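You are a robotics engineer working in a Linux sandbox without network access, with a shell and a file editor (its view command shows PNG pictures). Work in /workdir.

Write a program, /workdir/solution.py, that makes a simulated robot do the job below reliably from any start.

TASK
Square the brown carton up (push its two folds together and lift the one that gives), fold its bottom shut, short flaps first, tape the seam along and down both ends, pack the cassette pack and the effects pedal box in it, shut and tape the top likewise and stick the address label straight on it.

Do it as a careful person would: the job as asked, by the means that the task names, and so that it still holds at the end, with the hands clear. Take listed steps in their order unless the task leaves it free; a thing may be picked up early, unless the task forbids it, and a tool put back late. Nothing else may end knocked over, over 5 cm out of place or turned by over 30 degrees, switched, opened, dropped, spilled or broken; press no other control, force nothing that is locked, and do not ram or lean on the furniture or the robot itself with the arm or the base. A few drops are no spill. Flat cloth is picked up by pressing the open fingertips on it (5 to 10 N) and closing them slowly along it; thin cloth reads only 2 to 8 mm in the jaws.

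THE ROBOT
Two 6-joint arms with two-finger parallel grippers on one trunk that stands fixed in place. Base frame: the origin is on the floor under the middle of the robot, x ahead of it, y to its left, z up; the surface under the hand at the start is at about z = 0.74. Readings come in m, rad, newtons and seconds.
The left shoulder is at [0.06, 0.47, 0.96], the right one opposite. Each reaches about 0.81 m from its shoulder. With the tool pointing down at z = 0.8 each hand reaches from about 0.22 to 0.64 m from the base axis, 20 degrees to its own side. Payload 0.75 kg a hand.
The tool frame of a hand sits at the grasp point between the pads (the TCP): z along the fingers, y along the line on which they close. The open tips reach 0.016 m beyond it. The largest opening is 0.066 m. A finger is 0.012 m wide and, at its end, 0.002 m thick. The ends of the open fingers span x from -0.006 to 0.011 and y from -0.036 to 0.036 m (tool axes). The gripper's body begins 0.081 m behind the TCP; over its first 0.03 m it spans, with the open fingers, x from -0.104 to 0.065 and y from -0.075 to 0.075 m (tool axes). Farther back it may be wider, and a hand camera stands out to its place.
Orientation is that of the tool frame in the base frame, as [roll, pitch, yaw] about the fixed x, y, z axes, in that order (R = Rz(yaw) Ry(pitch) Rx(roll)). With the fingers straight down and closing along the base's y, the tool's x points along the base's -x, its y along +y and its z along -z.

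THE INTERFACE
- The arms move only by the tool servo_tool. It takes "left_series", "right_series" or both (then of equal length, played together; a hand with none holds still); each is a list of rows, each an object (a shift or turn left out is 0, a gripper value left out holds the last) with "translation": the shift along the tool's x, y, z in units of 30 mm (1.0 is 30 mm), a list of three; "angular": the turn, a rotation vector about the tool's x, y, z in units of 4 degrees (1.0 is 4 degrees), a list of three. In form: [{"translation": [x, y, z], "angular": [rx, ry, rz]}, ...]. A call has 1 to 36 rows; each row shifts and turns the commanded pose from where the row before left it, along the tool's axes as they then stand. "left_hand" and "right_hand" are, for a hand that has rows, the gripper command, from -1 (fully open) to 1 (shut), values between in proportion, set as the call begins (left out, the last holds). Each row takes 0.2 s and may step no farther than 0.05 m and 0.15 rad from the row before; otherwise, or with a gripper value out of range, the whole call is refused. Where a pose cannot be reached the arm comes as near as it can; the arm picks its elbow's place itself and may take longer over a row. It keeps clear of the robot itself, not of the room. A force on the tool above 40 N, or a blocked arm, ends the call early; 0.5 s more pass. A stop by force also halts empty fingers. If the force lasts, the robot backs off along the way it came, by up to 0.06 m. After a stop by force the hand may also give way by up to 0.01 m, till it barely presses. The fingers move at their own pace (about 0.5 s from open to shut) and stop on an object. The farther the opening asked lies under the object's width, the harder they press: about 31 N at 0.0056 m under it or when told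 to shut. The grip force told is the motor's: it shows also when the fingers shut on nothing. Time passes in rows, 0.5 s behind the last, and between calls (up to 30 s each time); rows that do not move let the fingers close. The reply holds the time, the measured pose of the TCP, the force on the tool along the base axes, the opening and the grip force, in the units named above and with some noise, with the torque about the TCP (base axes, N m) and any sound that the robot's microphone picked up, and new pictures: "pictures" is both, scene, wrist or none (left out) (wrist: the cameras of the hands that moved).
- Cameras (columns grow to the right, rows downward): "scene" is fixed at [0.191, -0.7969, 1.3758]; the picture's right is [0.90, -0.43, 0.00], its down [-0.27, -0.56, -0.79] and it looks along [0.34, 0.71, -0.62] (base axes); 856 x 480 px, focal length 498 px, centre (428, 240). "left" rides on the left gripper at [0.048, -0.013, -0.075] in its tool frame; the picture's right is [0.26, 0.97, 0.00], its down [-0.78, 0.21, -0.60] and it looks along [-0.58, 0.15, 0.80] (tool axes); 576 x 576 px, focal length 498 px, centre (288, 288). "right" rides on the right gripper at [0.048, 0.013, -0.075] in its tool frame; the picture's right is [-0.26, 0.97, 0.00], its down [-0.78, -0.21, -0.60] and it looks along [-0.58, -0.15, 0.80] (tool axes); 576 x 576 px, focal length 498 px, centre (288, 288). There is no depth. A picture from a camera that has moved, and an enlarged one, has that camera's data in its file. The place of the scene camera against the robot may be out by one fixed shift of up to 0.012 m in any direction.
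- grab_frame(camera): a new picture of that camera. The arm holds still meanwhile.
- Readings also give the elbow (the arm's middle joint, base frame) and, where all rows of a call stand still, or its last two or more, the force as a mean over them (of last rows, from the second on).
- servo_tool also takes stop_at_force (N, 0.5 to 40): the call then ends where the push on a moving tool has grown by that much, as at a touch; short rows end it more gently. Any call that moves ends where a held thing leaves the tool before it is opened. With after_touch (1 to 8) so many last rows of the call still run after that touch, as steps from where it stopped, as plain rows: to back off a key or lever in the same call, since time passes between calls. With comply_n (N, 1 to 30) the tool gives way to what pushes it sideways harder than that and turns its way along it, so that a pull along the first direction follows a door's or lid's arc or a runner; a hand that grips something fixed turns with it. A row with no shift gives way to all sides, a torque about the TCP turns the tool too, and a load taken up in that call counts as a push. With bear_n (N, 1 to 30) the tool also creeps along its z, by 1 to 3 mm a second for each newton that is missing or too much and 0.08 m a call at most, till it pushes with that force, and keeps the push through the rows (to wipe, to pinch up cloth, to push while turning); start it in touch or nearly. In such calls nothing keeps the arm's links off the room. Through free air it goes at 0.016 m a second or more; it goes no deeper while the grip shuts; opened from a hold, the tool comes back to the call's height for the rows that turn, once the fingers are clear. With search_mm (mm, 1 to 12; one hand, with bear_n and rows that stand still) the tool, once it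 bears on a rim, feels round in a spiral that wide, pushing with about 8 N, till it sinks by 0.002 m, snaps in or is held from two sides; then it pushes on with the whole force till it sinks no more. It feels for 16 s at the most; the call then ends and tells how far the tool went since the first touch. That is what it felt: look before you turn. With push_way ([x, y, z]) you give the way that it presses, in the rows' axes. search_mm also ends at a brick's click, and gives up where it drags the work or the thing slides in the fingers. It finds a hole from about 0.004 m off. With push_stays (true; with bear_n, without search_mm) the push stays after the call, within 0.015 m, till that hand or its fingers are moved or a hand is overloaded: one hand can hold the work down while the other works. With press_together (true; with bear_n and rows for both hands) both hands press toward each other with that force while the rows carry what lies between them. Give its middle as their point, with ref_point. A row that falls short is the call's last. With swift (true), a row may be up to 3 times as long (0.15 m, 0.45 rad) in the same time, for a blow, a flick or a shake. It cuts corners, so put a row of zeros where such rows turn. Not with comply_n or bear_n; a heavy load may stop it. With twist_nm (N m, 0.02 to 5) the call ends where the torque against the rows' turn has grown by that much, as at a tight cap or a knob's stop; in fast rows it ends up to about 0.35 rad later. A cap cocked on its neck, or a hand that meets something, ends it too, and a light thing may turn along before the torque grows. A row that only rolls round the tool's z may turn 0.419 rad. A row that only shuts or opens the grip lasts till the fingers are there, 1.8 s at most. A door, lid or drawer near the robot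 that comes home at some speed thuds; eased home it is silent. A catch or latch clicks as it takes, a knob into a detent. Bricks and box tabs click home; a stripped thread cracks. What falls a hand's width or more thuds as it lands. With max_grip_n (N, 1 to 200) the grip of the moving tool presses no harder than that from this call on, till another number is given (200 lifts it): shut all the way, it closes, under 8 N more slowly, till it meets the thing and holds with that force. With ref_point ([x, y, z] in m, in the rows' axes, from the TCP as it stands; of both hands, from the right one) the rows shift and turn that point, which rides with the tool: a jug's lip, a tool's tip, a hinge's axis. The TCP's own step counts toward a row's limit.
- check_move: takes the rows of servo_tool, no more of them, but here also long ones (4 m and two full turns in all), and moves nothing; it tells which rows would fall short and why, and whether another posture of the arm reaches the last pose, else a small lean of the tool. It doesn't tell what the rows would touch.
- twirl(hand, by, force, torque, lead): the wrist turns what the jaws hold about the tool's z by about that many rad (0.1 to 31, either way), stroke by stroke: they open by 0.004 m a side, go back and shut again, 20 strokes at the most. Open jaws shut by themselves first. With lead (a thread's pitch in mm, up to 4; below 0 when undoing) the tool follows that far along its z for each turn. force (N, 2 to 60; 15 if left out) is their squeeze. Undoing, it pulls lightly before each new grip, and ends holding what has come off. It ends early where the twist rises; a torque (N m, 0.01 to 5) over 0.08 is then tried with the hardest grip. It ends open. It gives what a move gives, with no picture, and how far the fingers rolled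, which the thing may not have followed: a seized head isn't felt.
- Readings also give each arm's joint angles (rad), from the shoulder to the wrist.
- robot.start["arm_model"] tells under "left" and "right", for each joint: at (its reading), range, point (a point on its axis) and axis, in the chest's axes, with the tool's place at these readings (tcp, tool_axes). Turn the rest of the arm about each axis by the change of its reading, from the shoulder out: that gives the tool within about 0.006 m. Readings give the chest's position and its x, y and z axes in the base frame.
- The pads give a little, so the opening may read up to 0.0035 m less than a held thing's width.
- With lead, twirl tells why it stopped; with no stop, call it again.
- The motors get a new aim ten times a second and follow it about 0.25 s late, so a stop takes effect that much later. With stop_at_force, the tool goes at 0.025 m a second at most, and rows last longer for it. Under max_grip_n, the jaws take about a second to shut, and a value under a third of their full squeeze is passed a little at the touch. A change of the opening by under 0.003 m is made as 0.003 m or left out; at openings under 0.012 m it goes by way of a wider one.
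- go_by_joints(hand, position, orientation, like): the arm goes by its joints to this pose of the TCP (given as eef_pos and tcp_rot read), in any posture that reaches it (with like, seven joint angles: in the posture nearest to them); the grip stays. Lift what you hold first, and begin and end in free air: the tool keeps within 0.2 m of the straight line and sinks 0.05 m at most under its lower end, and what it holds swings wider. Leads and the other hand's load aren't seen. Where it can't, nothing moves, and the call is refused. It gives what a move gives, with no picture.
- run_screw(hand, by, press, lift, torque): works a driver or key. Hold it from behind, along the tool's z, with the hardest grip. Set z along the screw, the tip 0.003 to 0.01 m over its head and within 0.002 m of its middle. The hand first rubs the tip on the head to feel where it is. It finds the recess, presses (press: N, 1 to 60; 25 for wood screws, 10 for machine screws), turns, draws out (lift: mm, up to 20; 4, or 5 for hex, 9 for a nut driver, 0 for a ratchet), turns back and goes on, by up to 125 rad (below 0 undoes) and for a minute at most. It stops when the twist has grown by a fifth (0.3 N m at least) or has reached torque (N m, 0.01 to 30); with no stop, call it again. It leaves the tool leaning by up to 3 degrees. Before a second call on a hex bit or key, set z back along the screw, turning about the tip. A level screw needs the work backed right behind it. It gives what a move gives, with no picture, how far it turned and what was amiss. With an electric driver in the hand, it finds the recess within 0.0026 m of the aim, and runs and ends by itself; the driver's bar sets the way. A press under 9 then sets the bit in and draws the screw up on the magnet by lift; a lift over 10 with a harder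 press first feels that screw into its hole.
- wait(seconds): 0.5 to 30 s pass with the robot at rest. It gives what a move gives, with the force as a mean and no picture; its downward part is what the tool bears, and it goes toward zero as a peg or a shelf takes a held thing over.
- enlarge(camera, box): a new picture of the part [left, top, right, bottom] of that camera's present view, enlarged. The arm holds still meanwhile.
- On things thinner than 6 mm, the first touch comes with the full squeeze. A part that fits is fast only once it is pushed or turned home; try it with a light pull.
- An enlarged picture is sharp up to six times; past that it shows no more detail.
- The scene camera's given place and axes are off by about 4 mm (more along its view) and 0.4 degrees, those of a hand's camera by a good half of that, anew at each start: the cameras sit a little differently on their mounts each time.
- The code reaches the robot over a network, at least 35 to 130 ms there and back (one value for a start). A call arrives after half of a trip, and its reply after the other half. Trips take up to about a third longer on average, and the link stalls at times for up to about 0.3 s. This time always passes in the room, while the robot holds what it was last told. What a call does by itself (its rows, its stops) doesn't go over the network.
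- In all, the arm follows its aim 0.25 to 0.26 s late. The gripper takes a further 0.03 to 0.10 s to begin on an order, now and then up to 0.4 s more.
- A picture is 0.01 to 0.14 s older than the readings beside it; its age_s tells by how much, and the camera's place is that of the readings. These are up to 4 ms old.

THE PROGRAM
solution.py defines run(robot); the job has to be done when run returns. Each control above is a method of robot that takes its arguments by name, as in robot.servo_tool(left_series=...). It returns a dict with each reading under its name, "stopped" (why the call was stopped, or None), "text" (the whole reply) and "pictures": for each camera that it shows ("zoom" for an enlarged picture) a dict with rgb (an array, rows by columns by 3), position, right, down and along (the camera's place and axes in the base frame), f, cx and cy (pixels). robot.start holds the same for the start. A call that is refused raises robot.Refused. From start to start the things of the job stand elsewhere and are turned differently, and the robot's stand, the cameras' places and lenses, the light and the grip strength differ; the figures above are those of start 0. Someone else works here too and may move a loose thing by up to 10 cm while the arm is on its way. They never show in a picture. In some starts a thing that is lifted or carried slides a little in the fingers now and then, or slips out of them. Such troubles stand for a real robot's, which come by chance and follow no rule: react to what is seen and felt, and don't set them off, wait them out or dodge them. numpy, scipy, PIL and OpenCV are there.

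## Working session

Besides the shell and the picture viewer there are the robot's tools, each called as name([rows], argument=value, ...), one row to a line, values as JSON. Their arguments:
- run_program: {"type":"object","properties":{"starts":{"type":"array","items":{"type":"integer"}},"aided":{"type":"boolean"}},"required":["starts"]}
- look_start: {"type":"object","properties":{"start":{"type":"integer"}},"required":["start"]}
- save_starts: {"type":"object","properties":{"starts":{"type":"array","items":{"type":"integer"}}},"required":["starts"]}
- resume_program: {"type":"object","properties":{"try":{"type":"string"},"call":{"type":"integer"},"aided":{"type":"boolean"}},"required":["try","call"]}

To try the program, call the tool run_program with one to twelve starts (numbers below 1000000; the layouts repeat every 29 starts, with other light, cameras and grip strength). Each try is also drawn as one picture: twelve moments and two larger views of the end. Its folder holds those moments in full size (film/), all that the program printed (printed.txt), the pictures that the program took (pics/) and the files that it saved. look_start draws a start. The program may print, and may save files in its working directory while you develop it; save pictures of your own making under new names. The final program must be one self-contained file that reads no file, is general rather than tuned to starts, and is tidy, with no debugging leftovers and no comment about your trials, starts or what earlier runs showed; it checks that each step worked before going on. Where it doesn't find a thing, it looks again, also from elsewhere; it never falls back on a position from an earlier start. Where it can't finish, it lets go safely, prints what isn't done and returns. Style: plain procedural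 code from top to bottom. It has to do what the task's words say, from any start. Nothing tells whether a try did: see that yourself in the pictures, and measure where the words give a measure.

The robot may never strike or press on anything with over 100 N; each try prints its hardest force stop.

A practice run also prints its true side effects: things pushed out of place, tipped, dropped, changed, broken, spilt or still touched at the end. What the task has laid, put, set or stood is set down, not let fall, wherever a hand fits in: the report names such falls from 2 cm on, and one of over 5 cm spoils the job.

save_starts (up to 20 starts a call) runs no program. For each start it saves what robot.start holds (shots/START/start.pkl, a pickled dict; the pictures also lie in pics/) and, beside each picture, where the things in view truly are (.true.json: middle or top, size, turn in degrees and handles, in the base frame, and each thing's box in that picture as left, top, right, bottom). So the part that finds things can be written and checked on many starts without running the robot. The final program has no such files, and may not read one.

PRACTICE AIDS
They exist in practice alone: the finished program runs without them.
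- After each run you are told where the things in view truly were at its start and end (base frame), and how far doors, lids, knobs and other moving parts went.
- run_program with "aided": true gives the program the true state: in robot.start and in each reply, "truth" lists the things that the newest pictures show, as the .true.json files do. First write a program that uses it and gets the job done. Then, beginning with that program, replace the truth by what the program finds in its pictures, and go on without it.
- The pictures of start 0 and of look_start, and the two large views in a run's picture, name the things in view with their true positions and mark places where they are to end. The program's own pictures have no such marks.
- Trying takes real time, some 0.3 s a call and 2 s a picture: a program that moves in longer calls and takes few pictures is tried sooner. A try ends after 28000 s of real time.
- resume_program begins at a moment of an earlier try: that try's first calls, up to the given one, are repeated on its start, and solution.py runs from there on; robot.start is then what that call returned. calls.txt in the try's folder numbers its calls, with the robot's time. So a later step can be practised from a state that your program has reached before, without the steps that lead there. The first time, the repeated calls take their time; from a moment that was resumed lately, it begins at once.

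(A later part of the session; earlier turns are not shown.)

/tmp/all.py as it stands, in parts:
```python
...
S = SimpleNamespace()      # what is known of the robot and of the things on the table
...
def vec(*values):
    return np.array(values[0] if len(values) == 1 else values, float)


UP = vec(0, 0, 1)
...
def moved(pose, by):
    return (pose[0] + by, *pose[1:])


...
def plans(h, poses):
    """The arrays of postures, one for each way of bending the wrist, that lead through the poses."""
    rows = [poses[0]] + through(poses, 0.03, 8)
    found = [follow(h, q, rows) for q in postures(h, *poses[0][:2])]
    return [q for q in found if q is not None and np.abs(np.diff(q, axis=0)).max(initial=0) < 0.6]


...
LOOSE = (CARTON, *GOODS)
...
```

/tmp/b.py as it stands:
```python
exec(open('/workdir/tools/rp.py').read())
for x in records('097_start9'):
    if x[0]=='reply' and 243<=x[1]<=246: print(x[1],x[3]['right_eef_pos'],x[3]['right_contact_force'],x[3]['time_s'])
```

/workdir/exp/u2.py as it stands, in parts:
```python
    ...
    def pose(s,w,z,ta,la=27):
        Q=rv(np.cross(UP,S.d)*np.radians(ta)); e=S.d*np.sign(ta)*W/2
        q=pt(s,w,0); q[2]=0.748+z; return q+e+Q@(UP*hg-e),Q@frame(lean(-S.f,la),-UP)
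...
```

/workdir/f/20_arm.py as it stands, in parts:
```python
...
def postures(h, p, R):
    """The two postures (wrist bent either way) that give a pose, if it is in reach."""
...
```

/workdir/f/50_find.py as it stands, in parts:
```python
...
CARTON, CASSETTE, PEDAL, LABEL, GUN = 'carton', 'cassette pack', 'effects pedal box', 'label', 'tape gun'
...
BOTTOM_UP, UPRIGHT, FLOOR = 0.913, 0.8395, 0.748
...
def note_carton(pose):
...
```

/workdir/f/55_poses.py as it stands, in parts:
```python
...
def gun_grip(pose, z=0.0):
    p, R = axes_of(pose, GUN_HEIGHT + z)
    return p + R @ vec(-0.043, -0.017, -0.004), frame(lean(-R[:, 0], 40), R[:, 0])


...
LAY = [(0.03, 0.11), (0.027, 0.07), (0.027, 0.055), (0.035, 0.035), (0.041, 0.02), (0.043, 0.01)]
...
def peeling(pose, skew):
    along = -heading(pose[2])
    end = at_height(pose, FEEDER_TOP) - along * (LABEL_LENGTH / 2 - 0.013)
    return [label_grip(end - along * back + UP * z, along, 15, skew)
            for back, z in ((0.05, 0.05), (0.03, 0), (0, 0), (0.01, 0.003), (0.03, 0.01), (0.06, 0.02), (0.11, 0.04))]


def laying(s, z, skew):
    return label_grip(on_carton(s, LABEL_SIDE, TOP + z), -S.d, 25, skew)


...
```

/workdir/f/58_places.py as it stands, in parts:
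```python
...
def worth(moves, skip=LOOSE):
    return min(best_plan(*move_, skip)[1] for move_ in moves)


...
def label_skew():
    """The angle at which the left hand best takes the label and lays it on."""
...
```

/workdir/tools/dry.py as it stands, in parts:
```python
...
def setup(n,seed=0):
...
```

```bash
cd /workdir && cat f/60_carry.py f/62_square.py f/64_fold.py
```

```text
# ---------------------------------------------------------------- picking up and setting down

WEIGHT = {PEDAL: 2.5, CASSETTE: 2.0, GUN: 2.5}


def has_moved(before, now):
    return norm((now - before)[:3] * vec(1, 1, 0.002)) > 0.02


def reach_for(h, name, poses_at, opening):
    """Takes the hand to the first of its poses at a thing, and gives them anew after a look from there."""
    before = S.pose[name]
    approach(h, *poses_at(before), grip_to=opening)
    if name == CARTON and len(before) > 3:
        look_at_carton(h)
    else:
        look_again(name, h)
    if has_moved(before, S.pose[name]):
        raise Trouble(f'the {name} is not where it was')
    poses = poses_at(S.pose[name])
    if norm(aim(h)[0] - poses[0][0]) > 0.03:
        approach(h, *poses, grip_to=opening)
    return poses


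def close_on(h, what, width, tolerance):
    """Shuts the jaws, and opens them again if they have not met a thing of this width."""
    opening = S.width[h]
    grip(h, 0)
    if abs(S.width[h] - width) > tolerance:
        grip(h, opening)
        raise Trouble(f'the {h} hand missed the {what}')
    S.gripped[h] = S.width[h]


def pick(h, name, pose_at, opening, width, onward=()):
    """Grips a thing. pose_at(pose, z) gives the hand's pose at z over its grip."""
    _, down, *_ = reach_for(h, name, lambda pose: [pose_at(pose, 0.065), pose_at(pose, 0), *onward], opening)
    move(h, moved(down, UP * 0.04))
    settle(h)
    move(h, down, step=0.01)
    close_on(h, name, width, 0.005)
    balls = in_tool(h, np.vstack([balls_in(box, 0.014) for box in S.things.pop(name)]))
    take_up(h, balls, WEIGHT[name], balls[:, :3].mean(0))
    S.held[h] = name, down, opening


def haul(h, end):
    """Carries a thing over to a pose, as low as is safe."""
    for z in (0.03, 0.06, 0.1, 0.15, 0.2):
        poses = [(at_height(aim(h)[0], end[0][2] + z), aim(h)[1]), moved(end, UP * z)]
        plan = follow(h, S.goal[h], path(h, *poses))
        if plan is not None and clearance(h, plan[len(path(h, poses[0])) - 1:]).min() > 0.012:
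            return move(h, *poses)
    shift(h, UP * max(end[0][2] + 0.1 - aim(h)[0][2], 0))
    approach(h, moved(end, UP * 0.1), end)


def set_down(h, end, pose):
    """Sets the held thing down at its new pose, for which the hand has to be at the end pose."""
    haul(h, end)
    move(h, moved(end, UP * 0.015))
    settle(h)
    move(h, moved(end, -UP * 0.002), step=0.005)
    name, _, opening = S.held.pop(h)
    take_up(h)
    note(name, pose)
    move(h, end, end, grip=opening)
    shift(h, UP * 0.07, step=0.015)
    look_again(name, h)


def carry(name, place):
    """Moves one of the goods to a place."""
    value, *way = carrying_way(name, place)
    if value < -0.1:
        raise Trouble(f'the {name} cannot be moved')
    h, slant, a, b = way
    end = carrying(name, place + vec(0, 0, b), slant)
    park(OTHER[h])
    pick(h, name, lambda pose, z: carrying(name, pose + vec(0, 0, a), slant, z), WIDE, GOODS[name][1] - 0.0015,
         [carrying(name, S.pose[name] + vec(0, 0, a), slant, 0.07), moved(end, UP * 0.07), end])
    set_down(h, end, place)
    park(h)


def make_room(zone):
    """Moves the goods that stand in the zone out of it."""
    for _ in range(4):
        gaps = {name: gap_to(zone, S.things[name]) for name in GOODS if name in S.things}
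        options = [(*new_place(name, zone), name) for name, gap in gaps.items() if gap < 0.008]
        options = [option for option in options if option[0] > gaps[option[2]] + 0.003]
        if not options:
            return
        _, place, name = max(options, key=lambda option: option[0])
        carry(name, place)


def let_go():
    """Ends all pushing, puts back what is still held, and takes both hands away."""
    for h in HANDS:
        S.gripped[h] = 0
        play({h: [where(h)] * 2})
    for h in HANDS:
        if h in S.held and S.width[h] > 0.012:
            set_down(h, put_back_pose(h), S.pose[S.held[h][0]])
        elif h in S.held:
            name = S.held.pop(h)[0]
            note(name, vec(*where(h)[0][:2], S.pose[name][2]))
        take_up(h)
        if clearance(h, S.q[h], ['arm', 'trunk'])[0] < S.gap:
            move(h, aim(h), aim(h), grip=max(S.width[h], 0.02))
            draw_out(h)
    for h in HANDS:
        park(h)


def give_up():
    """Lets go as well as the arms can."""
    for _ in range(3):
        try:
            return let_go()
        except (Trouble, S.robot.Refused) as trouble:
            print(f'The hands are not clear yet, since {trouble}.')


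def put_back_pose(h):
    name, pose, _ = S.held[h]
    return with_gun(*axes_of(S.pose[GUN], GUN_HEIGHT))[:2] if name == GUN else pose


def draw_out(h):
    """Draws the fingers back along their length, or else upward, till they are clear of everything."""
    for _ in range(8):
        if clearance(h, S.q[h], ['arm', 'trunk'])[0] > S.gap or not back_off(h, 0.025, along=1.0):
            return


def check_table():
    """Looks whether everything on the table is still where it was."""
    for h in HANDS:
        park(h)
    view = picture(SCENE)
    for name in [name for name in (GUN, LABEL, *GOODS) if name in S.things]:
        if resembles(view, name, S.pose[name]) is False:
            look_again(name)
    if len(S.pose[CARTON]) == 3:
        look_again(CARTON)
    else:
        look_at_carton()


def attempt(step, *details, tries=4):
    """Does a step, and begins it afresh when it has gone wrong."""
    for tried in range(1, tries + 1):
        try:
            if tried > 1:
                let_go()
                check_table()
            return step(*details)
        except Trouble as trouble:
            if tried == tries:
                raise
            print(f'Trying again, since {trouble}.')


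# ---------------------------------------------------------------- squaring the carton up

def lay_out():
    """Clears the table's middle, and slides the flat carton to where both hands can open it."""
    for _ in range(3):
        start, place = S.pose[CARTON], squaring_place()
        make_room(np.vstack([swept(squaring_moves(place) + working_moves(S.site)), site_balls(S.site),
                             lying_balls(place, (100, 120, 140)), *(lying_balls(pose, [0]) for pose in sliding(start, place))]))
        if place is start:
            return
        twist = dragging_roll(start, place)[1]
        _, *way = reach_for(RIGHT, CARTON, lambda pose: dragging_way(pose, place, twist), WIDE)
        move(RIGHT, dragging(S.pose[CARTON], twist, 0.012), way[0], step=0.006)
        move(RIGHT, *way[1:], step=0.008, spin=3)
        move(RIGHT, dragging(place, twist), dragging(place, twist, 0.07), step=0.015)
        note(CARTON, place)
        look_again(CARTON, RIGHT)
        if norm((S.pose[CARTON] - place) * vec(1, 1, 0.002)) < 0.008:
            return


def pin_lower_flap():
    """The left fingertips go in between the carton's layers and hold the lower one down."""
    _, table, _ = reach_for(LEFT, CARTON, lambda pose: squaring_moves(pose)[0][2], 0)
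    pose = S.pose[CARTON]
    move(LEFT, moved(table, UP * 0.01), step=0.01)
    off = feel(LEFT, table, -UP * 4)
    move(LEFT, moved(pinning(pose, -0.014, 0.009), off), moved(pinning(pose, -0.01, 0.0062), off), step=0.003)
    settle(LEFT, 0.001)
    move(LEFT, moved(pinning(pose, 0.003, 0.0062), off), moved(pinning(pose, 0.009, 0.003), off), step=0.003)
    press(LEFT, -UP * 7)


def opening_angle(expected):
    """How far the lying carton is open, or None if it does not look open."""
    view, spread = close_up(at_height(S.pose[CARTON], TABLE + 0.07), 0.25), vec(0.004, 0.004, 2, 4)
    guesses = [vec(*S.pose[CARTON][:3], expected + by) for by in (-20, -10, 0, 10, 20) if expected + by > 15]
    pose, _, quality = best_fit([view], lying, guesses, spread, CARTON)
    if quality < GOOD_FIT or pose[3] < 15:
        return None
    note_carton(pose)
    return pose[3]


def lift_fold():
    """The right hand gets under fold C, and pushes it toward fold A and up."""
    pose = S.pose[CARTON]
    start = max(pose[3] - 15, 0) if len(pose) > 3 else 0
    hover, beside = moved(lifting(pose, start, 0.17), UP * 0.05), lifting(pose, start, 0.17)
    if start:
        hover = moved(beside, heading(pose[2]) * 0.05)
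    approach(RIGHT, hover, beside, *lifting_arc(pose, start, 145), grip_to=WIDE)
    if start:
        return move(RIGHT, beside, lifting(pose, start), step=0.012)
    look_again(CARTON, RIGHT)
    pose, S.contact[RIGHT] = S.pose[CARTON], vec(0, -0.034, TIP)
    move(RIGHT, moved(lifting(pose, 0, 0.165), UP * 0.01), step=0.01)
    off = feel(RIGHT, lifting(pose, 0, 0.165), -UP * 4)
    move(RIGHT, (*moved(lifting(pose, 0, 0.162), off), -UP), (*moved(lifting(pose, 0, 0.136), off), -UP), step=0.004)
    move(RIGHT, *lifting_arc(pose, 0, 55), step=0.006)
    take_up(RIGHT)
    if opening_angle(50) is None:
        move(RIGHT, *lifting_arc(pose, 55, 0), beside, hover, step=0.01)
        raise Trouble('the carton did not open')


def square_up():
    """Opens the carton, and folds it over so far that it springs back to a right angle."""
    if len(S.pose[CARTON]) == 3:
        lay_out()
        park(RIGHT)
    elif S.pose[CARTON][3] > 88:
        return
    pin_lower_flap()
    lift_fold()
    angle = S.pose[CARTON][3]
    for _ in range(8):
        pose = S.pose[CARTON]
        move(RIGHT, *lifting_arc(pose, angle - 5, S.over_fold), step=0.012)
        pause(10)
        back = S.over_fold - 72
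        move(RIGHT, *lifting_arc(pose, S.over_fold, back), step=0.012)
        angle = opening_angle(S.over_fold - 48)
        if angle is None:
            raise Trouble('the carton got away from the hands')
        if angle > 88.5:
            break
        S.over_fold = min(S.over_fold + max(0.65 * (90 - angle), 1.2), 150)
    shift(RIGHT, heading(pose[2]) * 0.07 + UP * 0.02)
    move(LEFT, pinning(pose, 0.008, 0.008), pinning(pose, -0.025, 0.035), step=0.008)
    draw_out(LEFT)
    park(LEFT)
    if abs(look_at_carton()[3] - 90) > 6:
        raise Trouble('the carton does not stay square')


def stand_up():
    """Stands the squared carton on its top flaps."""
    if len(S.pose[CARTON]) > 4:
        return
    poses = reach_for(RIGHT, CARTON, lambda pose: raising(pose, S.site), WIDE * 0.7)
    move(RIGHT, *poses[1:3], step=0.015)
    settle(RIGHT)
    move(RIGHT, poses[3], step=0.008)
    close_on(RIGHT, 'carton', 0.003, 0.0025)
    shear = 90 - S.pose[CARTON][3]
    move(RIGHT, *poses[4:-1], step=0.015, spin=4)
    settle(RIGHT)
    move(RIGHT, poses[-1], step=0.005)
    S.rim = BOTTOM_UP
    note_carton(vec(*S.site, shear, 0, 0, 0, 0))
    grip(RIGHT, 0.033)
    shift(RIGHT, UP * 0.115, step=0.015)
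    look_at_carton(RIGHT)


# ---------------------------------------------------------------- folding the flaps

def pinch_near_wall():
    _, _, down = reach_for(RIGHT, CARTON, lambda pose: [bracing(z, pose[NEAR]) for z in (0.11, 0.07, -0.007)], 0.04)
    move(RIGHT, bracing(0.09, S.pose[CARTON][NEAR]))
    settle(RIGHT)
    move(RIGHT, bracing(0.07, S.pose[CARTON][NEAR]), down, step=0.015)
    close_on(RIGHT, 'carton', 0.003, 0.0025)


def recentre():
    """Slides the open carton back to its site."""
    pose = S.pose[CARTON].copy()
    by = vec(*(S.site - pose[:3])[:2], wrap(S.site[2] - pose[2]))
    if norm(by * vec(1, 1, 0.002)) < 0.012:
        return
    pinch_near_wall()
    lifted = moved(aim(RIGHT), UP * 0.006)
    pose[:3] += by
    note_carton(pose)
    move(RIGHT, lifted, bracing(-0.001), bracing(-0.007), step=0.005, spin=2)
    grip(RIGHT, 0.04)
    move(RIGHT, bracing(0.11), step=0.015)
    look_at_carton(RIGHT)


def brace():
    """The right hand holds the carton down by its near wall."""
    pinch_near_wall()
    p, R = aim(RIGHT)
    move(RIGHT, (p + S.f * 0.003, turn(S.d, 4.5) @ R, -UP * 10), spin=1.5)


def unbrace():
    move(RIGHT, bracing(-0.007), spin=1.5)
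    grip(RIGHT, 0.033)
    move(RIGHT, bracing(0.11))


def fold_end_a():
    """Creases the short flap at end A against its wall, so that it stays down."""
    if S.pose[CARTON][END_A] > 70:
        return
    recentre()
    brace()
    approach(LEFT, *(creasing(*key) for key in CREASE), grip_to=WIDE)
    move(LEFT, creasing(*CREASE[1]))
    settle(LEFT)
    move(LEFT, *(creasing(*key) for key in between(CREASE[1:], 4)))
    for opening in (0.052, 0.04, 0.028, 0.016):
        grip(LEFT, opening)
        move(LEFT, creasing(0.93 * opening - 0.002, -0.032, 22, opening))
    pause(12)
    out = [(0.016, -0.032, 22), (0.045, -0.03, 22), (0.04, 0.03, 25), (0, 0.06, 35), (-0.05, 0.09, 40)]
    move(LEFT, *(creasing(*key, 0.055) for key in between(out, 3)), grip=0.055)
    if look_at_carton(LEFT, expect={END_A: 95})[END_A] < 70:
        raise Trouble('a short flap does not stay down')


def take_flap(flap):
    """The left hand pinches a long flap."""
    def poses_at(pose):
        return [pinching(flap, -0.05, 0.075), pinching(flap, -0.012, 0.064), *swinging(flap, pose[flap], SWING)]

    _, before, on, *_ = reach_for(LEFT, CARTON, poses_at, 0.04)
    move(LEFT, before)
    settle(LEFT)
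    move(LEFT, on, step=0.01)
    close_on(LEFT, 'flap', 0.003, 0.0025)


def swing(flap, start, end):
    move(LEFT, *((*pose, -UP * 6) for pose in swinging(flap, start, end)), spin=4)


def leave_flap(flap):
    pause(8)
    swing(flap, SWING, 48)
    press(LEFT, NO_FORCE)
    move(LEFT, aim(LEFT), aim(LEFT), grip=0.018)
    shift(LEFT, -aim(LEFT)[1][:, 2] * 0.075, step=0.012)
    if look_at_carton(LEFT, expect={flap: 45, END_B: 50})[flap] < 34:
        raise Trouble('a long flap springs back too far')


def fold_end_b():
    """The right hand holds the short flap at end B down while the left one folds the far flap over it."""
    if min(S.pose[CARTON][[FAR, END_B]]) > 34:
        return
    take_flap(FAR)
    swing(FAR, S.pose[CARTON][FAR], 0)
    if S.force[RIGHT].any():
        unbrace()
    approach(RIGHT, *(poking(*key) for key in POKE), grip_to=0)
    move(RIGHT, poking(*POKE[1]))
    settle(RIGHT)
    move(RIGHT, *(poking(*key) for key in between(POKE[1:], 4)))
    swing(FAR, 0, 45)
    move(RIGHT, *(poking(*key) for key in between(POKE[-1:] + UNPOKE, 3)))
    shift(RIGHT, -S.d * 0.04 - S.f * 0.05 + UP * 0.04)
    swing(FAR, 45, SWING)
    park(RIGHT)
    leave_flap(FAR)
    if S.pose[CARTON][END_B] < 34:
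        raise Trouble('a short flap came up again')


def fold_near_flap():
    take_flap(NEAR)
    swing(NEAR, S.pose[CARTON][NEAR], SWING)
    leave_flap(NEAR)


def hold_shut():
    """The left hand presses both long flaps down."""
    reach_for(LEFT, CARTON, lambda pose: [holding(0.11, 0.1), holding(0.06, 0.065), holding(0.06, 0)], WIDE)
    move(LEFT, holding(0.06, 0.065))
    settle(LEFT)
    move(LEFT, holding(0.06, 0.015), step=0.008)
    move(LEFT, (*holding(0.06, 0), -UP * 15), step=0.004, grip=0.05)
    if lag(LEFT)[2] < -0.012 or min(look_at_carton(expect={NEAR: 88, FAR: 88})[[NEAR, FAR]]) < 72:
        raise Trouble('the long flaps do not lie flat')
    S.pose[CARTON][4:] = 90
    note_carton(S.pose[CARTON])


def fold_flaps():
    attempt(fold_end_a)
    attempt(fold_end_b)
    attempt(fold_near_flap)
```

```bash
cd /workdir && cat f/66_tape.py f/68_pack.py f/90_run.py; cat tools/dry.py tools/sweep.sh
```

```text
# ---------------------------------------------------------------- taping

def see_gun():
    """Measures how the gun sits in the right hand."""
    (p, R), (origin, axes), model = where(RIGHT), S.gun, gun_model()

    def seat(x):
        Q = rot(np.radians(x[3:]))
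        return Q @ origin + x[:3], Q @ axes

    def shape(x):
        return [p + (seat(x)[0] + part @ seat(x)[1].T) @ R.T for part in model]

    views = [close_up(p + R @ (origin + axes @ ROLL), 0.16), picture(RIGHT)]
    guesses = [vec(0, 0, 0, 0, by, 0) for by in (-16, -8, 0, 8, 16)]
    x, _, quality = best_fit(views, shape, guesses, (0.002, 0.001, 0.002, 1, 4, 1), GUN)
    if quality < GOOD_FIT:
        raise Trouble('the tape gun is not in the hand as it should be')
    S.gun = origin, axes = seat(x)
    take_up(RIGHT, np.vstack([balls_in(box, 0.02) for box in gun_boxes(origin, axes)]), WEIGHT[GUN], origin + axes @ vec(0.04, -0.01, 0))
    S.contact[RIGHT] = origin + axes @ ROLLER


def roll(*keys, off=NO_FORCE, step=0.005):
    move(RIGHT, *(moved(taping(*key), off) for key in keys), step=step, spin=4)


def take_gun():
    pick(RIGHT, GUN, gun_grip, 0.05, 0.024)
    (p, R), (origin, axes) = where(RIGHT), axes_of(S.pose[GUN], GUN_HEIGHT)
    S.gun = R.T @ (origin - p), R.T @ axes
    shift(RIGHT, UP * 0.12, step=0.012)
    see_gun()


def get_ready_to_tape():
    """The left hand holds the flaps shut, and the right one brings the gun's roller to end B."""
    hold_shut()
    take_gun()
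    approach(RIGHT, taping(-0.17, 0.09, 80), *tape_way())
    see_gun()
    roll((-0.17, 0.025, 80), (-0.15, -0.02, 110), (-0.135, -0.05, 125), step=0.01)
    settle(RIGHT)
    see_gun()


def run_tape():
    """Runs the tape up end B, along the seam and down end A, and cuts it."""
    at, r = END + ROLLER_RADIUS, ROLLER_RADIUS
    press(LEFT, -UP * 18)
    roll((-at - 0.008, -0.055, 125))
    wall = feel(RIGHT, taping(-at, -0.055, 125), S.d * 5.5)
    roll((-at, -0.01, 125, 5.5, 1), (-at, -0.01, 125), (-at - 0.003, 0.01, 115), (-END - 0.005, 0.022, 95), (-0.098, 0.02, 80), off=wall)
    top = feel(RIGHT, moved(taping(-0.098, r, 80), wall), -UP * 7)
    roll((-0.05, r, 74, 1, -7), (0.01, r, 70, 1, -7), off=wall + top)

    move(LEFT, holding(0.06, 0), holding(0.06, 0.008), holding(0.075, 0.02), holding(0.12, 0.03), step=0.006)
    approach(LEFT, steadying(0.045, 0.035), steadying(0, 0.01), steadying(0, 0), grip_to=0)
    move(LEFT, steadying(0, 0.01), step=0.012)
    move(LEFT, steadying(0, 0), (*steadying(0, 0), -UP * 22), step=0.005)

    roll((0.06, r, 56, 1, -9), (0.098, r, 45, 1, -9), (0.098, r, 45), (0.105, 0.024, 42), (END + 0.024, 0.02, 38),
         (at + 0.012, -0.012, 32), off=wall + top)
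    wall = top + feel(RIGHT, moved(taping(at, -0.012, 32), top), -S.d * 5.5)
    S.heard = ''
    roll((at, -0.035, 28, -5.5, -1), (at, -0.055, 25, -5.5, -1), (at, -0.055, 35, -4), (at, -0.055, 55, -4), off=wall)
    if 'snap' not in S.heard:
        roll((at, -0.06, 65, -4), (at, -0.06, 55, -4), off=wall)
    roll((at, -0.055, 55), (at + 0.015, -0.06, 55), (at + 0.028, -0.065, 55), off=wall)
    if 'snap' not in S.heard:
        raise Trouble('the tape was not cut')

    move(LEFT, steadying(0, 0), steadying(0.01, 0.025), steadying(0.08, 0.09), step=0.01)
    park(LEFT)
    roll(*TAPE_EXIT, step=0.02)


def put_gun_back():
    see_gun()
    end = put_back_pose(RIGHT)
    approach(RIGHT, moved(end, UP * 0.12), end)
    see_gun()
    set_down(RIGHT, put_back_pose(RIGHT), S.pose[GUN])


def tape_seam():
    attempt(get_ready_to_tape)
    run_tape()
    put_gun_back()
    park(RIGHT)
    S.taped.append(S.rim)
    look_at_carton()
    if min(tape_shares()) < 0.5:
        S.taped.remove(S.rim)
        raise Trouble('the tape does not lie along the seam and down both ends')


# ---------------------------------------------------------------- turning over and packing

def turn_over():
    """Both hands clamp the carton by its ends and roll it onto its taped bottom."""
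    make_room(swept(working_moves(S.site)[:2]))
    pose = look_at_carton()
    keys = flip_keys(pose, S.site)
    for h, above in ((RIGHT, UP * 0.08 - S.f * 0.05), (LEFT, UP * 0.1)):
        poses = [pose_[:2] for pose_ in flip_poses(h, keys)]
        near = moved(poses[0], -SIDE[h] * S.d * 0.018)
        approach(h, moved(near, above), near, *poses, grip_to=WIDE * (h == LEFT))
        move(h, near, step=0.015)
    if has_moved(pose, look_at_carton()):
        raise Trouble('the carton is not where it was')
    keys = flip_keys(S.pose[CARTON], S.site)
    for h in HANDS:
        move(h, flip_poses(h, keys)[0], step=0.01)
        settle(h)
    steps = [4, 4, 6, 6] + [4] * 9 + [16, 4, 4]
    rows = [row for a, b, count in zip(keys, keys[1:], steps) for row in between([a, b], count)]
    play({h: flip_poses(h, rows[:-8]) for h in HANDS})
    play({h: flip_poses(h, rows[-8:]) for h in HANDS})
    S.rim = UPRIGHT
    note_carton(vec(*S.site, 0, 0, 0, 0, 0))
    move(LEFT, moved(aim(LEFT), S.d * 0.02 + UP * 0.05), moved(aim(LEFT), S.d * 0.04 + UP * 0.17))
    shift(RIGHT, -S.f * 0.08 - S.d * 0.02 + UP * 0.2)
    for h in HANDS:
        park(h)
    look_at_carton()


def bring_near(name):
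    """Moves one of the goods to where the right hand can take it from."""
    if loading_worth(name, S.pose[name]) < 0.02:
        carry(name, new_place(name, site_balls(S.pose[CARTON]), for_loading=True)[1])
    if loading_worth(name, S.pose[name]) < -0.06:
        raise Trouble(f'the {name} is out of reach')


def pack(name):
    """The right hand sets one of the goods on the carton's floor."""
    look_again(name)
    recentre()
    bring_near(name)
    pick(RIGHT, name, lambda pose, z: loading_grip(name, pose, z), WIDE, GOODS[name][1] - 0.0015,
         [loading_grip(name, S.pose[name], LOAD_LIFT), *loading_way(name)])
    move(RIGHT, loading_grip(name, S.pose[name], 0.03), loading_grip(name, S.pose[name], LOAD_LIFT))
    look_at_carton()
    way = loading_way(name)
    move(RIGHT, way[0])
    settle(RIGHT)
    move(RIGHT, *way[1:], step=0.008)
    if lag(RIGHT)[2] < -0.01:
        move(RIGHT, *way[::-1], step=0.008)
        raise Trouble(f'the {name} did not go down to the floor')
    del S.held[RIGHT]
    take_up(RIGHT)
    move(RIGHT, way[-1], way[-1], grip=WIDE)
    move(RIGHT, moved(way[-1], UP * 0.04), moved(way[-1], UP * 0.19 + S.f * 0.005), step=0.012)
    park(RIGHT)
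    look_at_carton()
    if not is_packed(name):
        locate(name)
        raise Trouble(f'the {name} is not in the carton')


# ---------------------------------------------------------------- the label

def take_label():
    """The left hand peels the label off its feeder."""
    look_again(LABEL)
    S.skew = label_skew()
    _, before, on, *peel = reach_for(LEFT, LABEL, lambda pose: peeling(pose, S.skew), 0.03)
    move(LEFT, before, step=0.01)
    settle(LEFT)
    move(LEFT, on, step=0.005)
    grip(LEFT, 0)
    move(LEFT, *peel, step=0.005)
    shift(LEFT, UP * 0.1)
    look_at_carton()
    move(LEFT, laying(*LAY[0], S.skew), spin=4)
    if resembles(close_up(S.things[LABEL][0][0], 0.16), LABEL, S.pose[LABEL]):
        raise Trouble('the label is still on its feeder')


def stick_label():
    """The left hand lays the label on, and the right one presses it down."""
    settle(LEFT)
    move(LEFT, *(laying(*key, S.skew) for key in LAY[1:]), step=0.005)
    approach(RIGHT, dabbing(-0.05, 0.06), dabbing(-0.045, 0), dabbing(0.05, 0), grip_to=0.04)
    dab(-0.045, False)
    move(LEFT, laying(0.043, 0.016, S.skew), grip=0.012)
    move(LEFT, laying(0.05, 0.018, S.skew), laying(0.11, 0.018, S.skew), step=0.004)
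    move(LEFT, laying(0.17, 0.08, S.skew), step=0.012)
    park(LEFT)
    for s in (-0.02, 0.005, 0.028, 0.05):
        dab(s)
    move(RIGHT, dabbing(0.05, 0.08))
    park(RIGHT)


def dab(s, lift=True):
    if S.force[RIGHT].any():
        shift(RIGHT, UP * 0.012, step=0.006)
    move(RIGHT, dabbing(s, 0.012), step=0.012)
    move(RIGHT, dabbing(s, 0), (*dabbing(s, 0), -UP * 8), step=0.005)
    if lift:
        move(RIGHT, dabbing(s, 0), dabbing(s, 0.012), step=0.006)


def label_on_carton():
    """The label's place along and across the carton's top, and its angle to the seam."""
    def shape(pose):
        return [part + UP * (S.rim + TOP - FEEDER_TOP) for part in shape_of(LABEL)(pose)]

    pose = look_at_carton()
    view, _ = sight_of(patch(np.linspace(-0.06, 0.06, 7), np.linspace(-0.07, 0, 5), [TOP]), UP)
    guesses = [vec(*on_carton(s, LABEL_SIDE, 0)[:2], pose[2] + by) for s in (-0.015, 0, 0.015) for by in (-10, 0, 10)]
    label, _, quality = best_fit([view], shape, guesses, (0.008, 0.008, 5), CARTON)
    sheet = placed(grid(np.linspace(-0.05, 0.05, 7), (-0.033, 0.033), [S.rim + TOP]), label)
    if quality < GOOD_FIT or sample(colours(view)['white'], project(view, sheet)).mean() < 0.3:
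        raise Trouble('the label is not on the carton')
    middle = at_height(label, S.rim) - S.c
    return middle @ S.d, middle @ S.f, label[2] - pose[2]


# ---------------------------------------------------------------- the job

def get_to_know_the_table():
    calibrate()
    survey()
    choose_site()


def open_carton():
    attempt(square_up)
    attempt(stand_up)


def shut_and_tape():
    fold_flaps()
    attempt(tape_seam, tries=2)


def pack_goods():
    attempt(turn_over)
    for name in GOODS:
        attempt(pack, name)


def label_carton():
    attempt(take_label)
    stick_label()
    if abs(label_on_carton()[2]) > 6:
        raise Trouble('the label is not straight')
    for h in HANDS:
        park(h)


def run(robot):
    steps = [('finding the things', get_to_know_the_table), ('squaring the carton up', open_carton),
             ('shutting and taping the bottom', shut_and_tape), ('packing the goods', pack_goods),
             ('shutting and taping the top', shut_and_tape), ('sticking the label on', label_carton)]
    wake(robot)
    for k, (_, step) in enumerate(steps):
        try:
            step()
        except (Trouble, robot.Refused) as trouble:
            print(f'Stopped, since {trouble}. Not done: {", ".join(name for name, _ in steps[k:])}.')
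            return give_up()
    print('The carton is packed, taped and labelled.')
# kinematic dry run: dry.py [-m SEED] layouts
exec(open('/workdir/tools/top.py').read())
import traceback
REC={}; OUT=[]; CUR={'skip':()}; LOG=[]
def caller():
    fr=[x for x in traceback.extract_stack() if x.name not in ('move','grip','press','shift','g','play','caller','record','hop','travel','approach','roll','settle','reach_for','<lambda>','swing','park','dab')]
    return fr[-1].name if fr[-1].name not in ('pick','haul','set_down','draw_out','view_from') else fr[-2].name+'/'+fr[-1].name
def record(h,Q):
    c,r=arm_balls(h,Q,S.width[h]); who=caller()
    def put(kind,v):
        if v<REC.get(kind,(9,))[0]: REC[kind]=(v,who+':'+h[0])
    put('trunk',min((box_distance(c,b)-r).min() for b in TRUNK))
    own=[x.name for x in traceback.extract_stack()]
    for name,boxes in S.things.items():
        if name==CARTON and not ({'carry','take_gun','put_gun_back','take_label'}&set(own) or ('pack' in own and len(S.carried[h])==0 and 'pick' in own)): continue
        if name==CUR.get(h) or (name==LABEL and 'take_label' in own): continue
        put(name[:3],min((box_distance(c,b)-r).min() for b in boxes))
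    o,ro=arm_balls(OTHER[h],S.q[OTHER[h]][None],S.width[OTHER[h]])
    put('arm',(norm(c[:,:,None]-o[0])-r[:,None]-ro).min()); put('slack',slack(h,Q)/10); put('far',0.606-norm(links(h,Q)[3]-SHOULDER[h]).max())
    if len(Q)>1: put('jump',(0.7-np.abs(np.diff(Q,axis=0)).max())/10)
def play(paths,grips=None,tries=6):
    pl={h:follow(h,S.goal[h],p) for h,p in paths.items()}
    if any(p is None for p in pl.values()): raise Trouble('a pose cannot be reached')
    for h,w in (grips or {}).items(): S.width[h]=w
    for h in paths: record(h,np.vstack([S.q[h],pl[h]])); S.q[h]=S.goal[h]=pl[h][-1]; S.force[h]=(*paths[h][-1],NO_FORCE)[2]
    S.heard+='snap'
def hop(h,q,splits=4): record(h,np.linspace(S.q[h],q,40)); S.q[h]=S.goal[h]=q; S.force[h]=NO_FORCE
def pause(s): pass
def close_on(h,what,width,tol): S.width[h]=width
def look_again(name,*h):
    if name in TRUE: note(name,TRUE.pop(name))
def look_at_carton(*h,expect=None):
    p=S.pose[CARTON].copy()
    for k,a in (expect or {}).items(): p[k]=np.ravel(a)[0]
    note_carton(p); return S.pose[CARTON]
def opening_angle(e): note_carton(vec(*S.pose[CARTON][:3],e)); return e
def picture(c): return None
def close_up(*a): return None
def resembles(*a): return None
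def see_gun():
    o,a=nominal_gun(); Q=turn(vec(0,1,0),PSI[0]); origin,axes=S.gun=Q@o,Q@a; take_up(RIGHT, np.vstack([balls_in(box, 0.02) for box in gun_boxes(origin, axes)]), WEIGHT[GUN], origin)
def tape_shares(): return [1]
def is_packed(n): return True
def label_on_carton(): return 0,0,0
def lag(h): return np.zeros(3)
_pick,_sd,_rf=pick,set_down,reach_for
def pick(h,name,*a,**k): CUR[h]=name; return _pick(h,name,*a,**k)
def set_down(h,*a): n=S.held[h][0]; r=_sd(h,*a); CUR[h]=None; LOG.append(f'{n[:3]}{h[0]}'); return r
def print(*a):
    e=sys.exc_info()[1]; OUT.append(' '.join(map(str,a))[:90].replace('Trying again, since ','')+(str([x.name+':'+str(x.lineno) for x in traceback.extract_tb(e.__traceback__) if x.name not in ('attempt','run','move','play')][-3:]) if e else ''))
def setup(n,seed=0):
    start_state(n); l=LAYOUTS[n]; S.near_edge,S.left_edge=l['edges']; S.gap=0.02; S.over_fold=120; S.rng=np.random.default_rng(seed); S.robot=Replay([],0)
    rng=np.random.default_rng(seed*100+n)
    for k in TN: note(k,lpose(n,k)+(rng.normal(0,1,3)*vec(0.002,0.002,1) if seed else 0))
    PSI[0]=rng.uniform(-4,5) if seed else 0
    if seed>=10:
        name=[CARTON,PEDAL,CASSETTE,GUN][rng.integers(4)]; p0=S.pose[name]
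        for _ in range(200):
            p=p0+heading(rng.uniform(0,360))*rng.uniform(0.04,0.1); B=np.vstack([balls_in(b,0.01) for b in boxes_of(name,p)])
            if gap_to(B,[b for k,bs in S.things.items() if k!=name for b in bs])>0 and edge_gap(B)>-0.04: note(name,p); LOG.append('M'+name[:3]); break
    for h in HANDS: S.q[h]=vec(-SIDE[h]*0.6,-0.1,1.75,0,1.45,0); aim_here(h)
    for h in HANDS: park(h)
TRUE={}; PSI=[0]
def wake(r): pass
def get_to_know_the_table(): choose_site()
LIM={'trunk':0.006,'arm':0.0,'slack':0.006,'far':0.003,'jump':0.0}
if __name__=='__main__':
    a=sys.argv[1:]; seed=0
    if a and a[0]=='-m': seed=int(a[1]); a=a[2:]
    for n in map(int,a) if a else range(29):
        t=time.time(); OUT.clear(); LOG.clear(); CUR.clear(); setup(n,seed); REC.clear(); run(S.robot)
        sys.stdout.write(f"{n} {S.site} {time.time()-t:.0f}s {' '.join(x for x in LOG if x!='tapr')} | "+' '.join(f'{k}={v*1000:.0f}@{w}' for k,(v,w) in REC.items() if v<LIM.get(k,0.004))+' | '+'; '.join(dict.fromkeys(x for x in OUT if 'is packed' not in x))[:400]+'\n'); sys.stdout.flush()
#!/bin/bash
# sweep.sh SEED [layouts]
s=$1; shift; L=${@:-$(seq 0 28)}; export OMP_NUM_THREADS=1 OPENBLAS_NUM_THREADS=1
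echo $L | tr ' ' '\n' | xargs -P2 -n1 python3 /workdir/tools/dry.py -m $s 2>&1 | sort -n
```

```bash
cd /workdir && cat tools/top.py | head -40; cat b.py; cat tools/ls.sh tools/lg.sh; cat tools/e.py
```

```text
exec(open('/workdir/tools/rp.py').read())
LAYOUTS=pickle.load(open('/workdir/view/layouts.pkl','rb'))
def lpose(n,k):
    l=LAYOUTS[n]; t=l['truth'][k]; return t if t is not None else l['found'][k]
def topview(things,edges,title='',extra=()):
    K=300; im=np.full((225,390,3),255,np.uint8); px=lambda p:(int((0.48-p[1])*K),int((0.93-p[0])*K))
    cv2.line(im,px((edges[0],-0.9)),px((edges[0],edges[1])),(0,0,0)); cv2.line(im,px((edges[0],edges[1])),px((1,edges[1])),(0,0,0))
    col={CARTON:(160,110,50),CASSETTE:(255,120,0),PEDAL:(0,150,150),LABEL:(60,60,200),GUN:(220,0,0)}
    for k,bs in things.items():
        for m,R,h in bs:
            if k in ('wall','unseen'): continue
            P=vec([m+R@(h*s) for s in product((1,-1),repeat=3)]); H=cv2.convexHull(np.array([px(p) for p in P])); cv2.polylines(im,[H],True,col.get(k,(120,120,120)),1)
    for a,b,c in extra: cv2.line(im,px(a),px(b),c,1)
    cv2.putText(im,title,(3,14),0,0.5,(0,0,0)); cv2.rectangle(im,(0,0),(389,224),(200,200,200)); return im
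#!/usr/bin/env python3
# b.py [-r RUN NAME[:k]] extra files   |   b.py final
import sys,glob,pickle,base64,py_compile
a=sys.argv[1:]; s=''.join(open(f).read() for f in sorted(glob.glob('/workdir/f/*.py')))
def records(run):
    f=open(glob.glob(f'/workdir/runs/{run}*')[0]+'/rec.pkl','rb')
    try:
        while True: yield pickle.load(f)
    except EOFError: pass
if a!=['final']:
    res=''
    if a and a[0]=='-r':
        name,k=(a[2].split(':')+['0'])[:2]; got=[x for x in records(a[1]) if x[0]=='call' and x[2]==name][int(k)]
        res=base64.b64encode(pickle.dumps((got[1],got[3]))).decode(); print('resume at call',got[1]); a=a[3:]
    s+=open('/workdir/x/dev.py').read()+open('/workdir/x/hooks.py').read()+''.join(open('/workdir/'+f).read() for f in a)+f'RESUME={res!r}\n'+open('/workdir/x/dev2.py').read()
open('/workdir/solution.py','w').write(s.rstrip('\n')+'\n'); py_compile.compile('/workdir/solution.py',doraise=True)
#!/bin/bash
# ls.sh RUN [pattern] : the notable lines of each try of a run
for d in /workdir/runs/$1_*/; do echo "== $d"; grep -E "${2:-TROUBLE|!!|GAVE|END|site|off |tape \[|label \[|packed|Error|locate}" $d/log.txt | cut -c1-${W:-170}; cat $d/printed.txt | cut -c1-200; done
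#!/bin/bash
# lg.sh [lastN pics] [cols] [width] : log of the newest run + montage of its last pictures
d=$(ls -d /workdir/runs/*/ | sort | tail -1); echo $d; cat $d/log.txt $d/printed.txt | cut -c1-${W:-200} | tail -${T:-70}
[ -n "$1" ] && python3 /workdir/tools/mont.py /workdir/view/a.png ${2:-3} ${3:-480} $(ls $d/pics/*.png | grep -v '/000_' | tail -$1)
exit 0
import re
def sub(f,a,b,n=1):
    p='/workdir/f/'+f; s=open(p).read(); assert s.count(a)>=1,(f,a); assert n==0 or s.count(a)==n,(f,a,s.count(a)); open(p,'w').write(s.replace(a,b))
```

```bash
cd /workdir && cat > /tmp/g1.py <<'EOF'
exec(open('/workdir/tools/dry.py').read().split("if __name__")[0])
for n in range(29):
    setup(n,0)
    g=S.pose[GUN]
    res=[]
    for z in (0,0.04,0.065,0.09,0.12):
        res.append(worth([(RIGHT,0.05,[gun_grip(g,z),gun_grip(g,0)])],[GUN,*LOOSE]))
    qs=postures(RIGHT,*gun_grip(g,0))
    sys.stdout.write(f"{n} gun {g.round(3)} lab {S.pose[LABEL].round(3)} {np.round(res,2)} {[q.round(2) for q in qs][:1]}\n")
EOF
python3 /tmp/g1.py
```

```text
0 gun [ 0.528 -0.58  -9.644] lab [   0.612    0.03  -219.   ] [ 0.13  0.13  0.13 -1.   -1.  ] [array([-0.32,  0.5 ,  2.24,  2.82,  0.31,  0.19])]
1 gun [ 0.531 -0.491 15.   ] lab [   0.543    0.196 -206.   ] [0.25 0.25 0.25 0.25 0.25] [array([-0.26,  0.51,  2.21,  2.13,  0.39,  0.56])]
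2 gun [ 0.53  -0.497 10.552] lab [   0.62    0.24 -180.  ] [0.25 0.25 0.25 0.25 0.25] [array([-0.24,  0.5 ,  2.24,  2.31,  0.37,  0.47])]
3 gun [ 0.527 -0.561 -1.573] lab [   0.643    0.169 -201.   ] [0.25 0.25 0.25 0.25 0.25] [array([-0.34,  0.5 ,  2.24,  2.51,  0.34,  0.37])]
4 gun [ 0.528 -0.497 36.   ] lab [   0.633    0.138 -179.   ] [0.25 0.25 0.25 0.25 0.25] [array([-0.39,  0.59,  2.02,  1.39,  0.59,  0.89])]
5 gun [ 0.546 -0.461 34.   ] lab [   0.646    0.123 -214.   ] [0.25 0.25 0.25 0.25 0.25] [array([-0.28,  0.59,  2.02,  1.51,  0.52,  0.9 ])]
6 gun [ 0.475 -0.585 10.018] lab [   0.57    0.14 -180.  ] [0.25 0.25 0.25 0.25 0.25] [array([-0.58,  0.48,  2.3 ,  1.94,  0.49,  0.54])]
7 gun [  0.565  -0.563 -10.723] lab [   0.652    0.161 -205.   ] [-0.07 -0.07 -0.07 -1.   -1.  ] [array([-0.23,  0.55,  2.13,  3.02,  0.23,  0.09])]
8 gun [ 0.493 -0.558 -7.   ] lab [   0.631    0.093 -175.   ] [ 0.12  0.12  0.12  0.12 -1.  ] [array([-0.31,  0.45,  2.39,  2.83,  0.4 ,  0.14])]
9 gun [ 0.529 -0.486 10.   ] lab [   0.62    0.24 -180.  ] [0.25 0.25 0.25 0.25 0.25] [array([-0.2 ,  0.5 ,  2.25,  2.4 ,  0.36,  0.41])]
10 gun [ 0.489 -0.593 30.62 ] lab [   0.511    0.137 -145.   ] [0.25 0.25 0.25 0.25 0.25] [array([-0.66,  0.59,  2.03,  1.27,  0.67,  0.85])]
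11 gun [ 0.529 -0.486 10.352] lab [   0.62    0.24 -180.  ] [0.25 0.25 0.25 0.25 0.25] [array([-0.21,  0.5 ,  2.25,  2.38,  0.36,  0.42])]
12 gun [ 0.571 -0.543 15.198] lab [   0.615    0.141 -195.   ] [0.25 0.25 0.25 0.25 0.25] [array([-0.37,  0.6 ,  1.99,  1.69,  0.39,  0.94])]
13 gun [ 0.381 -0.59  10.814] lab [   0.47    0.14 -180.  ] [0.19 0.19 0.19 0.19 0.19] [array([-0.82,  0.4 ,  2.55,  1.9 ,  0.61,  0.28])]
14 gun [  0.653  -0.467 -12.256] lab [   0.573    0.306 -188.   ] [0.22 0.22 0.22 0.22 0.22] [array([ 0.05,  0.69,  1.78, -1.64,  0.17, -1.29])]
15 gun [ 0.558 -0.536 32.247] lab [   0.58     0.199 -166.   ] [0.25 0.25 0.25 0.25 0.25] [array([-0.44,  0.65,  1.88,  1.29,  0.6 ,  1.03])]
16 gun [ 0.55  -0.633  6.316] lab [   0.509    0.039 -189.   ] [0.25 0.25 0.25 0.25 0.25] [array([-0.55,  0.6 ,  1.98,  1.64,  0.41,  0.96])]
17 gun [ 0.544 -0.506 26.558] lab [   0.456    0.247 -177.   ] [0.25 0.25 0.25 0.25 0.25] [array([-0.36,  0.58,  2.05,  1.58,  0.49,  0.87])]
18 gun [ 0.559 -0.506  1.   ] lab [   0.642    0.114 -166.   ] [ 0.25  0.23  0.18 -1.   -1.  ] [array([-0.17,  0.53,  2.16,  2.68,  0.27,  0.3 ])]
19 gun [  0.584  -0.532 -11.667] lab [   0.633    0.146 -207.   ] [ 0.07  0.07 -1.   -1.   -1.  ] [array([-0.12,  0.57,  2.07, -2.88,  0.2 , -0.19])]
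20 gun [ 0.43  -0.551  8.   ] lab [   0.561    0.03  -175.   ] [0.25 0.25 0.25 0.25 0.25] [array([-0.54,  0.41,  2.52,  2.25,  0.55,  0.25])]
21 gun [ 0.55  -0.574 -2.58 ] lab [   0.567    0.071 -160.   ] [0.25 0.25 0.24 0.24 0.24] [array([-0.34,  0.54,  2.15,  2.42,  0.29,  0.47])]
22 gun [ 0.514 -0.532 -6.374] lab [   0.518    0.068 -166.   ] [-0.01 -0.01 -0.01 -0.01 -1.  ] [array([-0.21,  0.47,  2.33,  2.96,  0.36,  0.09])]
23 gun [ 0.493 -0.503 32.908] lab [   0.601    0.157 -177.   ] [0.25 0.25 0.25 0.25 0.25] [array([-0.44,  0.53,  2.18,  1.54,  0.58,  0.72])]
24 gun [ 0.424 -0.581 10.241] lab [   0.52    0.14 -180.  ] [0.25 0.25 0.25 0.25 0.25] [array([-0.68,  0.43,  2.46,  1.99,  0.56,  0.36])]
25 gun [ 0.594 -0.656 25.635] lab [   0.584    0.134 -185.   ] [0.25 0.25 0.25 0.25 0.25] [array([-0.62,  0.81,  1.53,  1.03,  0.72,  1.3 ])]
26 gun [ 0.613 -0.56  37.066] lab [   0.635    0.229 -154.   ] [0.25 0.25 0.25 0.25 0.25] [array([-0.45,  0.8 ,  1.53,  1.02,  0.74,  1.28])]
27 gun [ 0.475 -0.539  9.   ] lab [   0.573    0.218 -195.   ] [0.25 0.25 0.25 0.25 0.25] [array([-0.43,  0.45,  2.39,  2.25,  0.47,  0.37])]
28 gun [  0.501  -0.577 -11.54 ] lab [   0.528    0.163 -186.   ] [ 0.02  0.02  0.02  0.02 -1.  ] [array([-0.32,  0.46,  2.35,  2.93,  0.37,  0.1 ])]
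```

```bash
cd /workdir && cat > /tmp/g2.py <<'EOF'
exec(open('/workdir/tools/dry.py').read().split("if __name__")[0])
setup(9,0); S.site=vec(0.45,-0.15,124); S.rim=UPRIGHT; note_carton(vec(*S.site,0,90,90,90,90))
for skew in range(-45,46,15):
    sys.stdout.write(f"lay {skew} "+str([(q[0].round(2),q[-1].round(2)) for q in plans(LEFT,[laying(*k,skew) for k in LAY])])+f" {worth([(LEFT, 0, [laying(*key, skew) for key in LAY])]):.2f}\n")
for n in (1,3,5,10,14,20,21,27,17,9):
    setup(n,0); S.site=vec(0.45,-0.15,124); S.rim=UPRIGHT; note_carton(vec(*S.site,0,90,90,90,90))
    sk=label_skew(); P=peeling(S.pose[LABEL],sk)
    sys.stdout.write(f"{n} {S.pose[LABEL]} skew {sk} "+str([(q[-1].round(2)) for q in plans(LEFT,P)])+'\n    ')
    for skew in range(-45,46,15):
        P=peeling(S.pose[LABEL],skew)
        sys.stdout.write(f"{worth([(LEFT,0.03,P)],[LABEL]):.2f}/{worth([(LEFT,0.0,P+[moved(P[-1],UP*0.1)]+[laying(*k,skew) for k in LAY])],[LABEL,*LOOSE]):.2f}  ")
    sys.stdout.write('\n')
EOF
python3 /tmp/g2.py
```

```text
lay -45 [(array([-0.81,  0.95,  0.84,  1.79, -0.97, -0.25]), array([-0.81,  1.06,  0.97,  1.62, -0.94,  0.04]))] 0.06
lay -30 [(array([-0.88,  0.77,  1.14,  1.75, -0.62, -0.17]), array([-0.88,  0.9 ,  1.25,  1.4 , -0.62,  0.26]))] 0.22
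lay -15 [(array([-0.98,  0.68,  1.27,  1.76, -0.26, -0.2 ]), array([-0.98,  0.82,  1.39,  0.92, -0.33,  0.68]))] 0.25
lay 0 [(array([-1.09,  0.67,  1.29,  1.11,  0.11,  0.41]), array([-1.09,  0.8 ,  1.41,  2.66,  0.23, -1.15]))] 0.15
lay 15 [(array([-1.19,  0.73,  1.19,  1.32,  0.47,  0.17]), array([-1.2 ,  0.85,  1.32,  1.82,  0.48, -0.38]))] 0.25
lay 30 [(array([-1.28,  0.87,  0.96,  1.29,  0.83,  0.22]), array([-1.29,  0.98,  1.09,  1.52,  0.8 , -0.12]))] 0.14
lay 45 [] -1.00
1 [   0.543    0.196 -206.   ] skew 0 [array([-0.63,  0.42,  2.66,  2.96,  1.25, -1.56]), array([-0.63,  0.42,  2.66, -0.18, -1.25,  1.58])]
    0.25/0.06  0.25/0.22  0.25/0.24  0.24/-1.00  0.25/0.25  0.22/0.14  0.12/-1.00  
3 [   0.643    0.169 -201.   ] skew -45 [array([-0.14,  0.65,  2.04, -1.99,  1.17, -2.18]), array([-0.14,  0.65,  2.04,  1.15, -1.17,  0.96])]
    0.04/0.06  -0.06/0.22  -0.25/0.25  -0.47/-1.00  -0.53/0.25  -0.48/0.14  -0.41/-1.00  
5 [   0.646    0.123 -214.   ] skew -45 [array([-0.12,  0.76,  1.76, -1.7 ,  1.25, -2.39]), array([-0.12,  0.76,  1.76,  1.44, -1.25,  0.75])]
    0.03/0.03  -0.19/0.17  -0.24/0.25  -0.25/-1.00  -0.27/0.19  -0.27/0.14  -0.32/-1.00  
10 [   0.511    0.137 -145.   ] skew 0 [array([-1.29,  1.09,  0.94,  1.18,  1.74, -0.54]), array([-1.29,  1.09,  0.94, -1.96, -1.74,  2.6 ])]
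    -0.37/0.06  -0.35/-1.00  -0.32/-1.00  -0.30/0.01  -1.00/-1.00  -1.00/-1.00  -1.00/-1.00  
14 [   0.573    0.306 -188.   ] skew -30 [array([-0.05,  0.46,  2.65, -2.51,  1.31, -1.73]), array([-0.05,  0.46,  2.65,  0.63, -1.31,  1.41])]
    0.25/0.06  0.18/0.22  -0.04/0.16  -0.30/-1.00  -0.32/0.25  -0.35/0.14  -0.37/-1.00  
20 [   0.561    0.03  -175.   ] skew 0 [array([-1.28,  0.87,  1.43,  1.5 ,  1.25, -0.68]), array([-1.28,  0.87,  1.43, -1.64, -1.25,  2.46])]
    -0.37/0.06  -0.51/-1.00  -0.40/-1.00  -0.39/0.07  -1.00/-1.00  -1.00/-1.00  -1.00/-1.00  
21 [   0.567    0.071 -160.   ] skew -15 [array([-1.25,  0.87,  1.42,  1.53,  1.23, -0.76]), array([-1.25,  0.87,  1.42, -1.61, -1.23,  2.39])]
    -0.40/0.06  -0.35/-1.00  -0.30/-1.00  -0.39/-0.04  -1.00/-1.00  -1.00/-1.00  -1.00/-1.00  
27 [   0.573    0.218 -195.   ] skew 0 [array([-0.77,  0.43,  2.55,  2.61,  1.17, -1.49]), array([-0.77,  0.43,  2.55, -0.54, -1.17,  1.65])]
    0.25/0.06  0.25/0.22  0.25/0.25  0.25/-1.00  0.14/0.25  0.05/0.14  -0.13/-1.00  
17 [   0.456    0.247 -177.   ] skew -45 [array([-0.78,  0.57,  2.87, -0.03, -1.69,  1.37])]
    -0.02/-0.03  -0.09/-0.09  -0.16/-1.00  -0.16/-1.00  -0.13/-0.13  -0.12/-0.03  -0.33/-1.00  
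9 [   0.62    0.24 -180.  ] skew -30 [array([-0.5 ,  0.49,  2.44,  0.05, -1.13,  1.43])]
    0.25/0.06  0.25/0.22  0.03/0.23  -0.21/-1.00  -0.19/0.25  -0.17/0.14  -0.26/-1.00  
```

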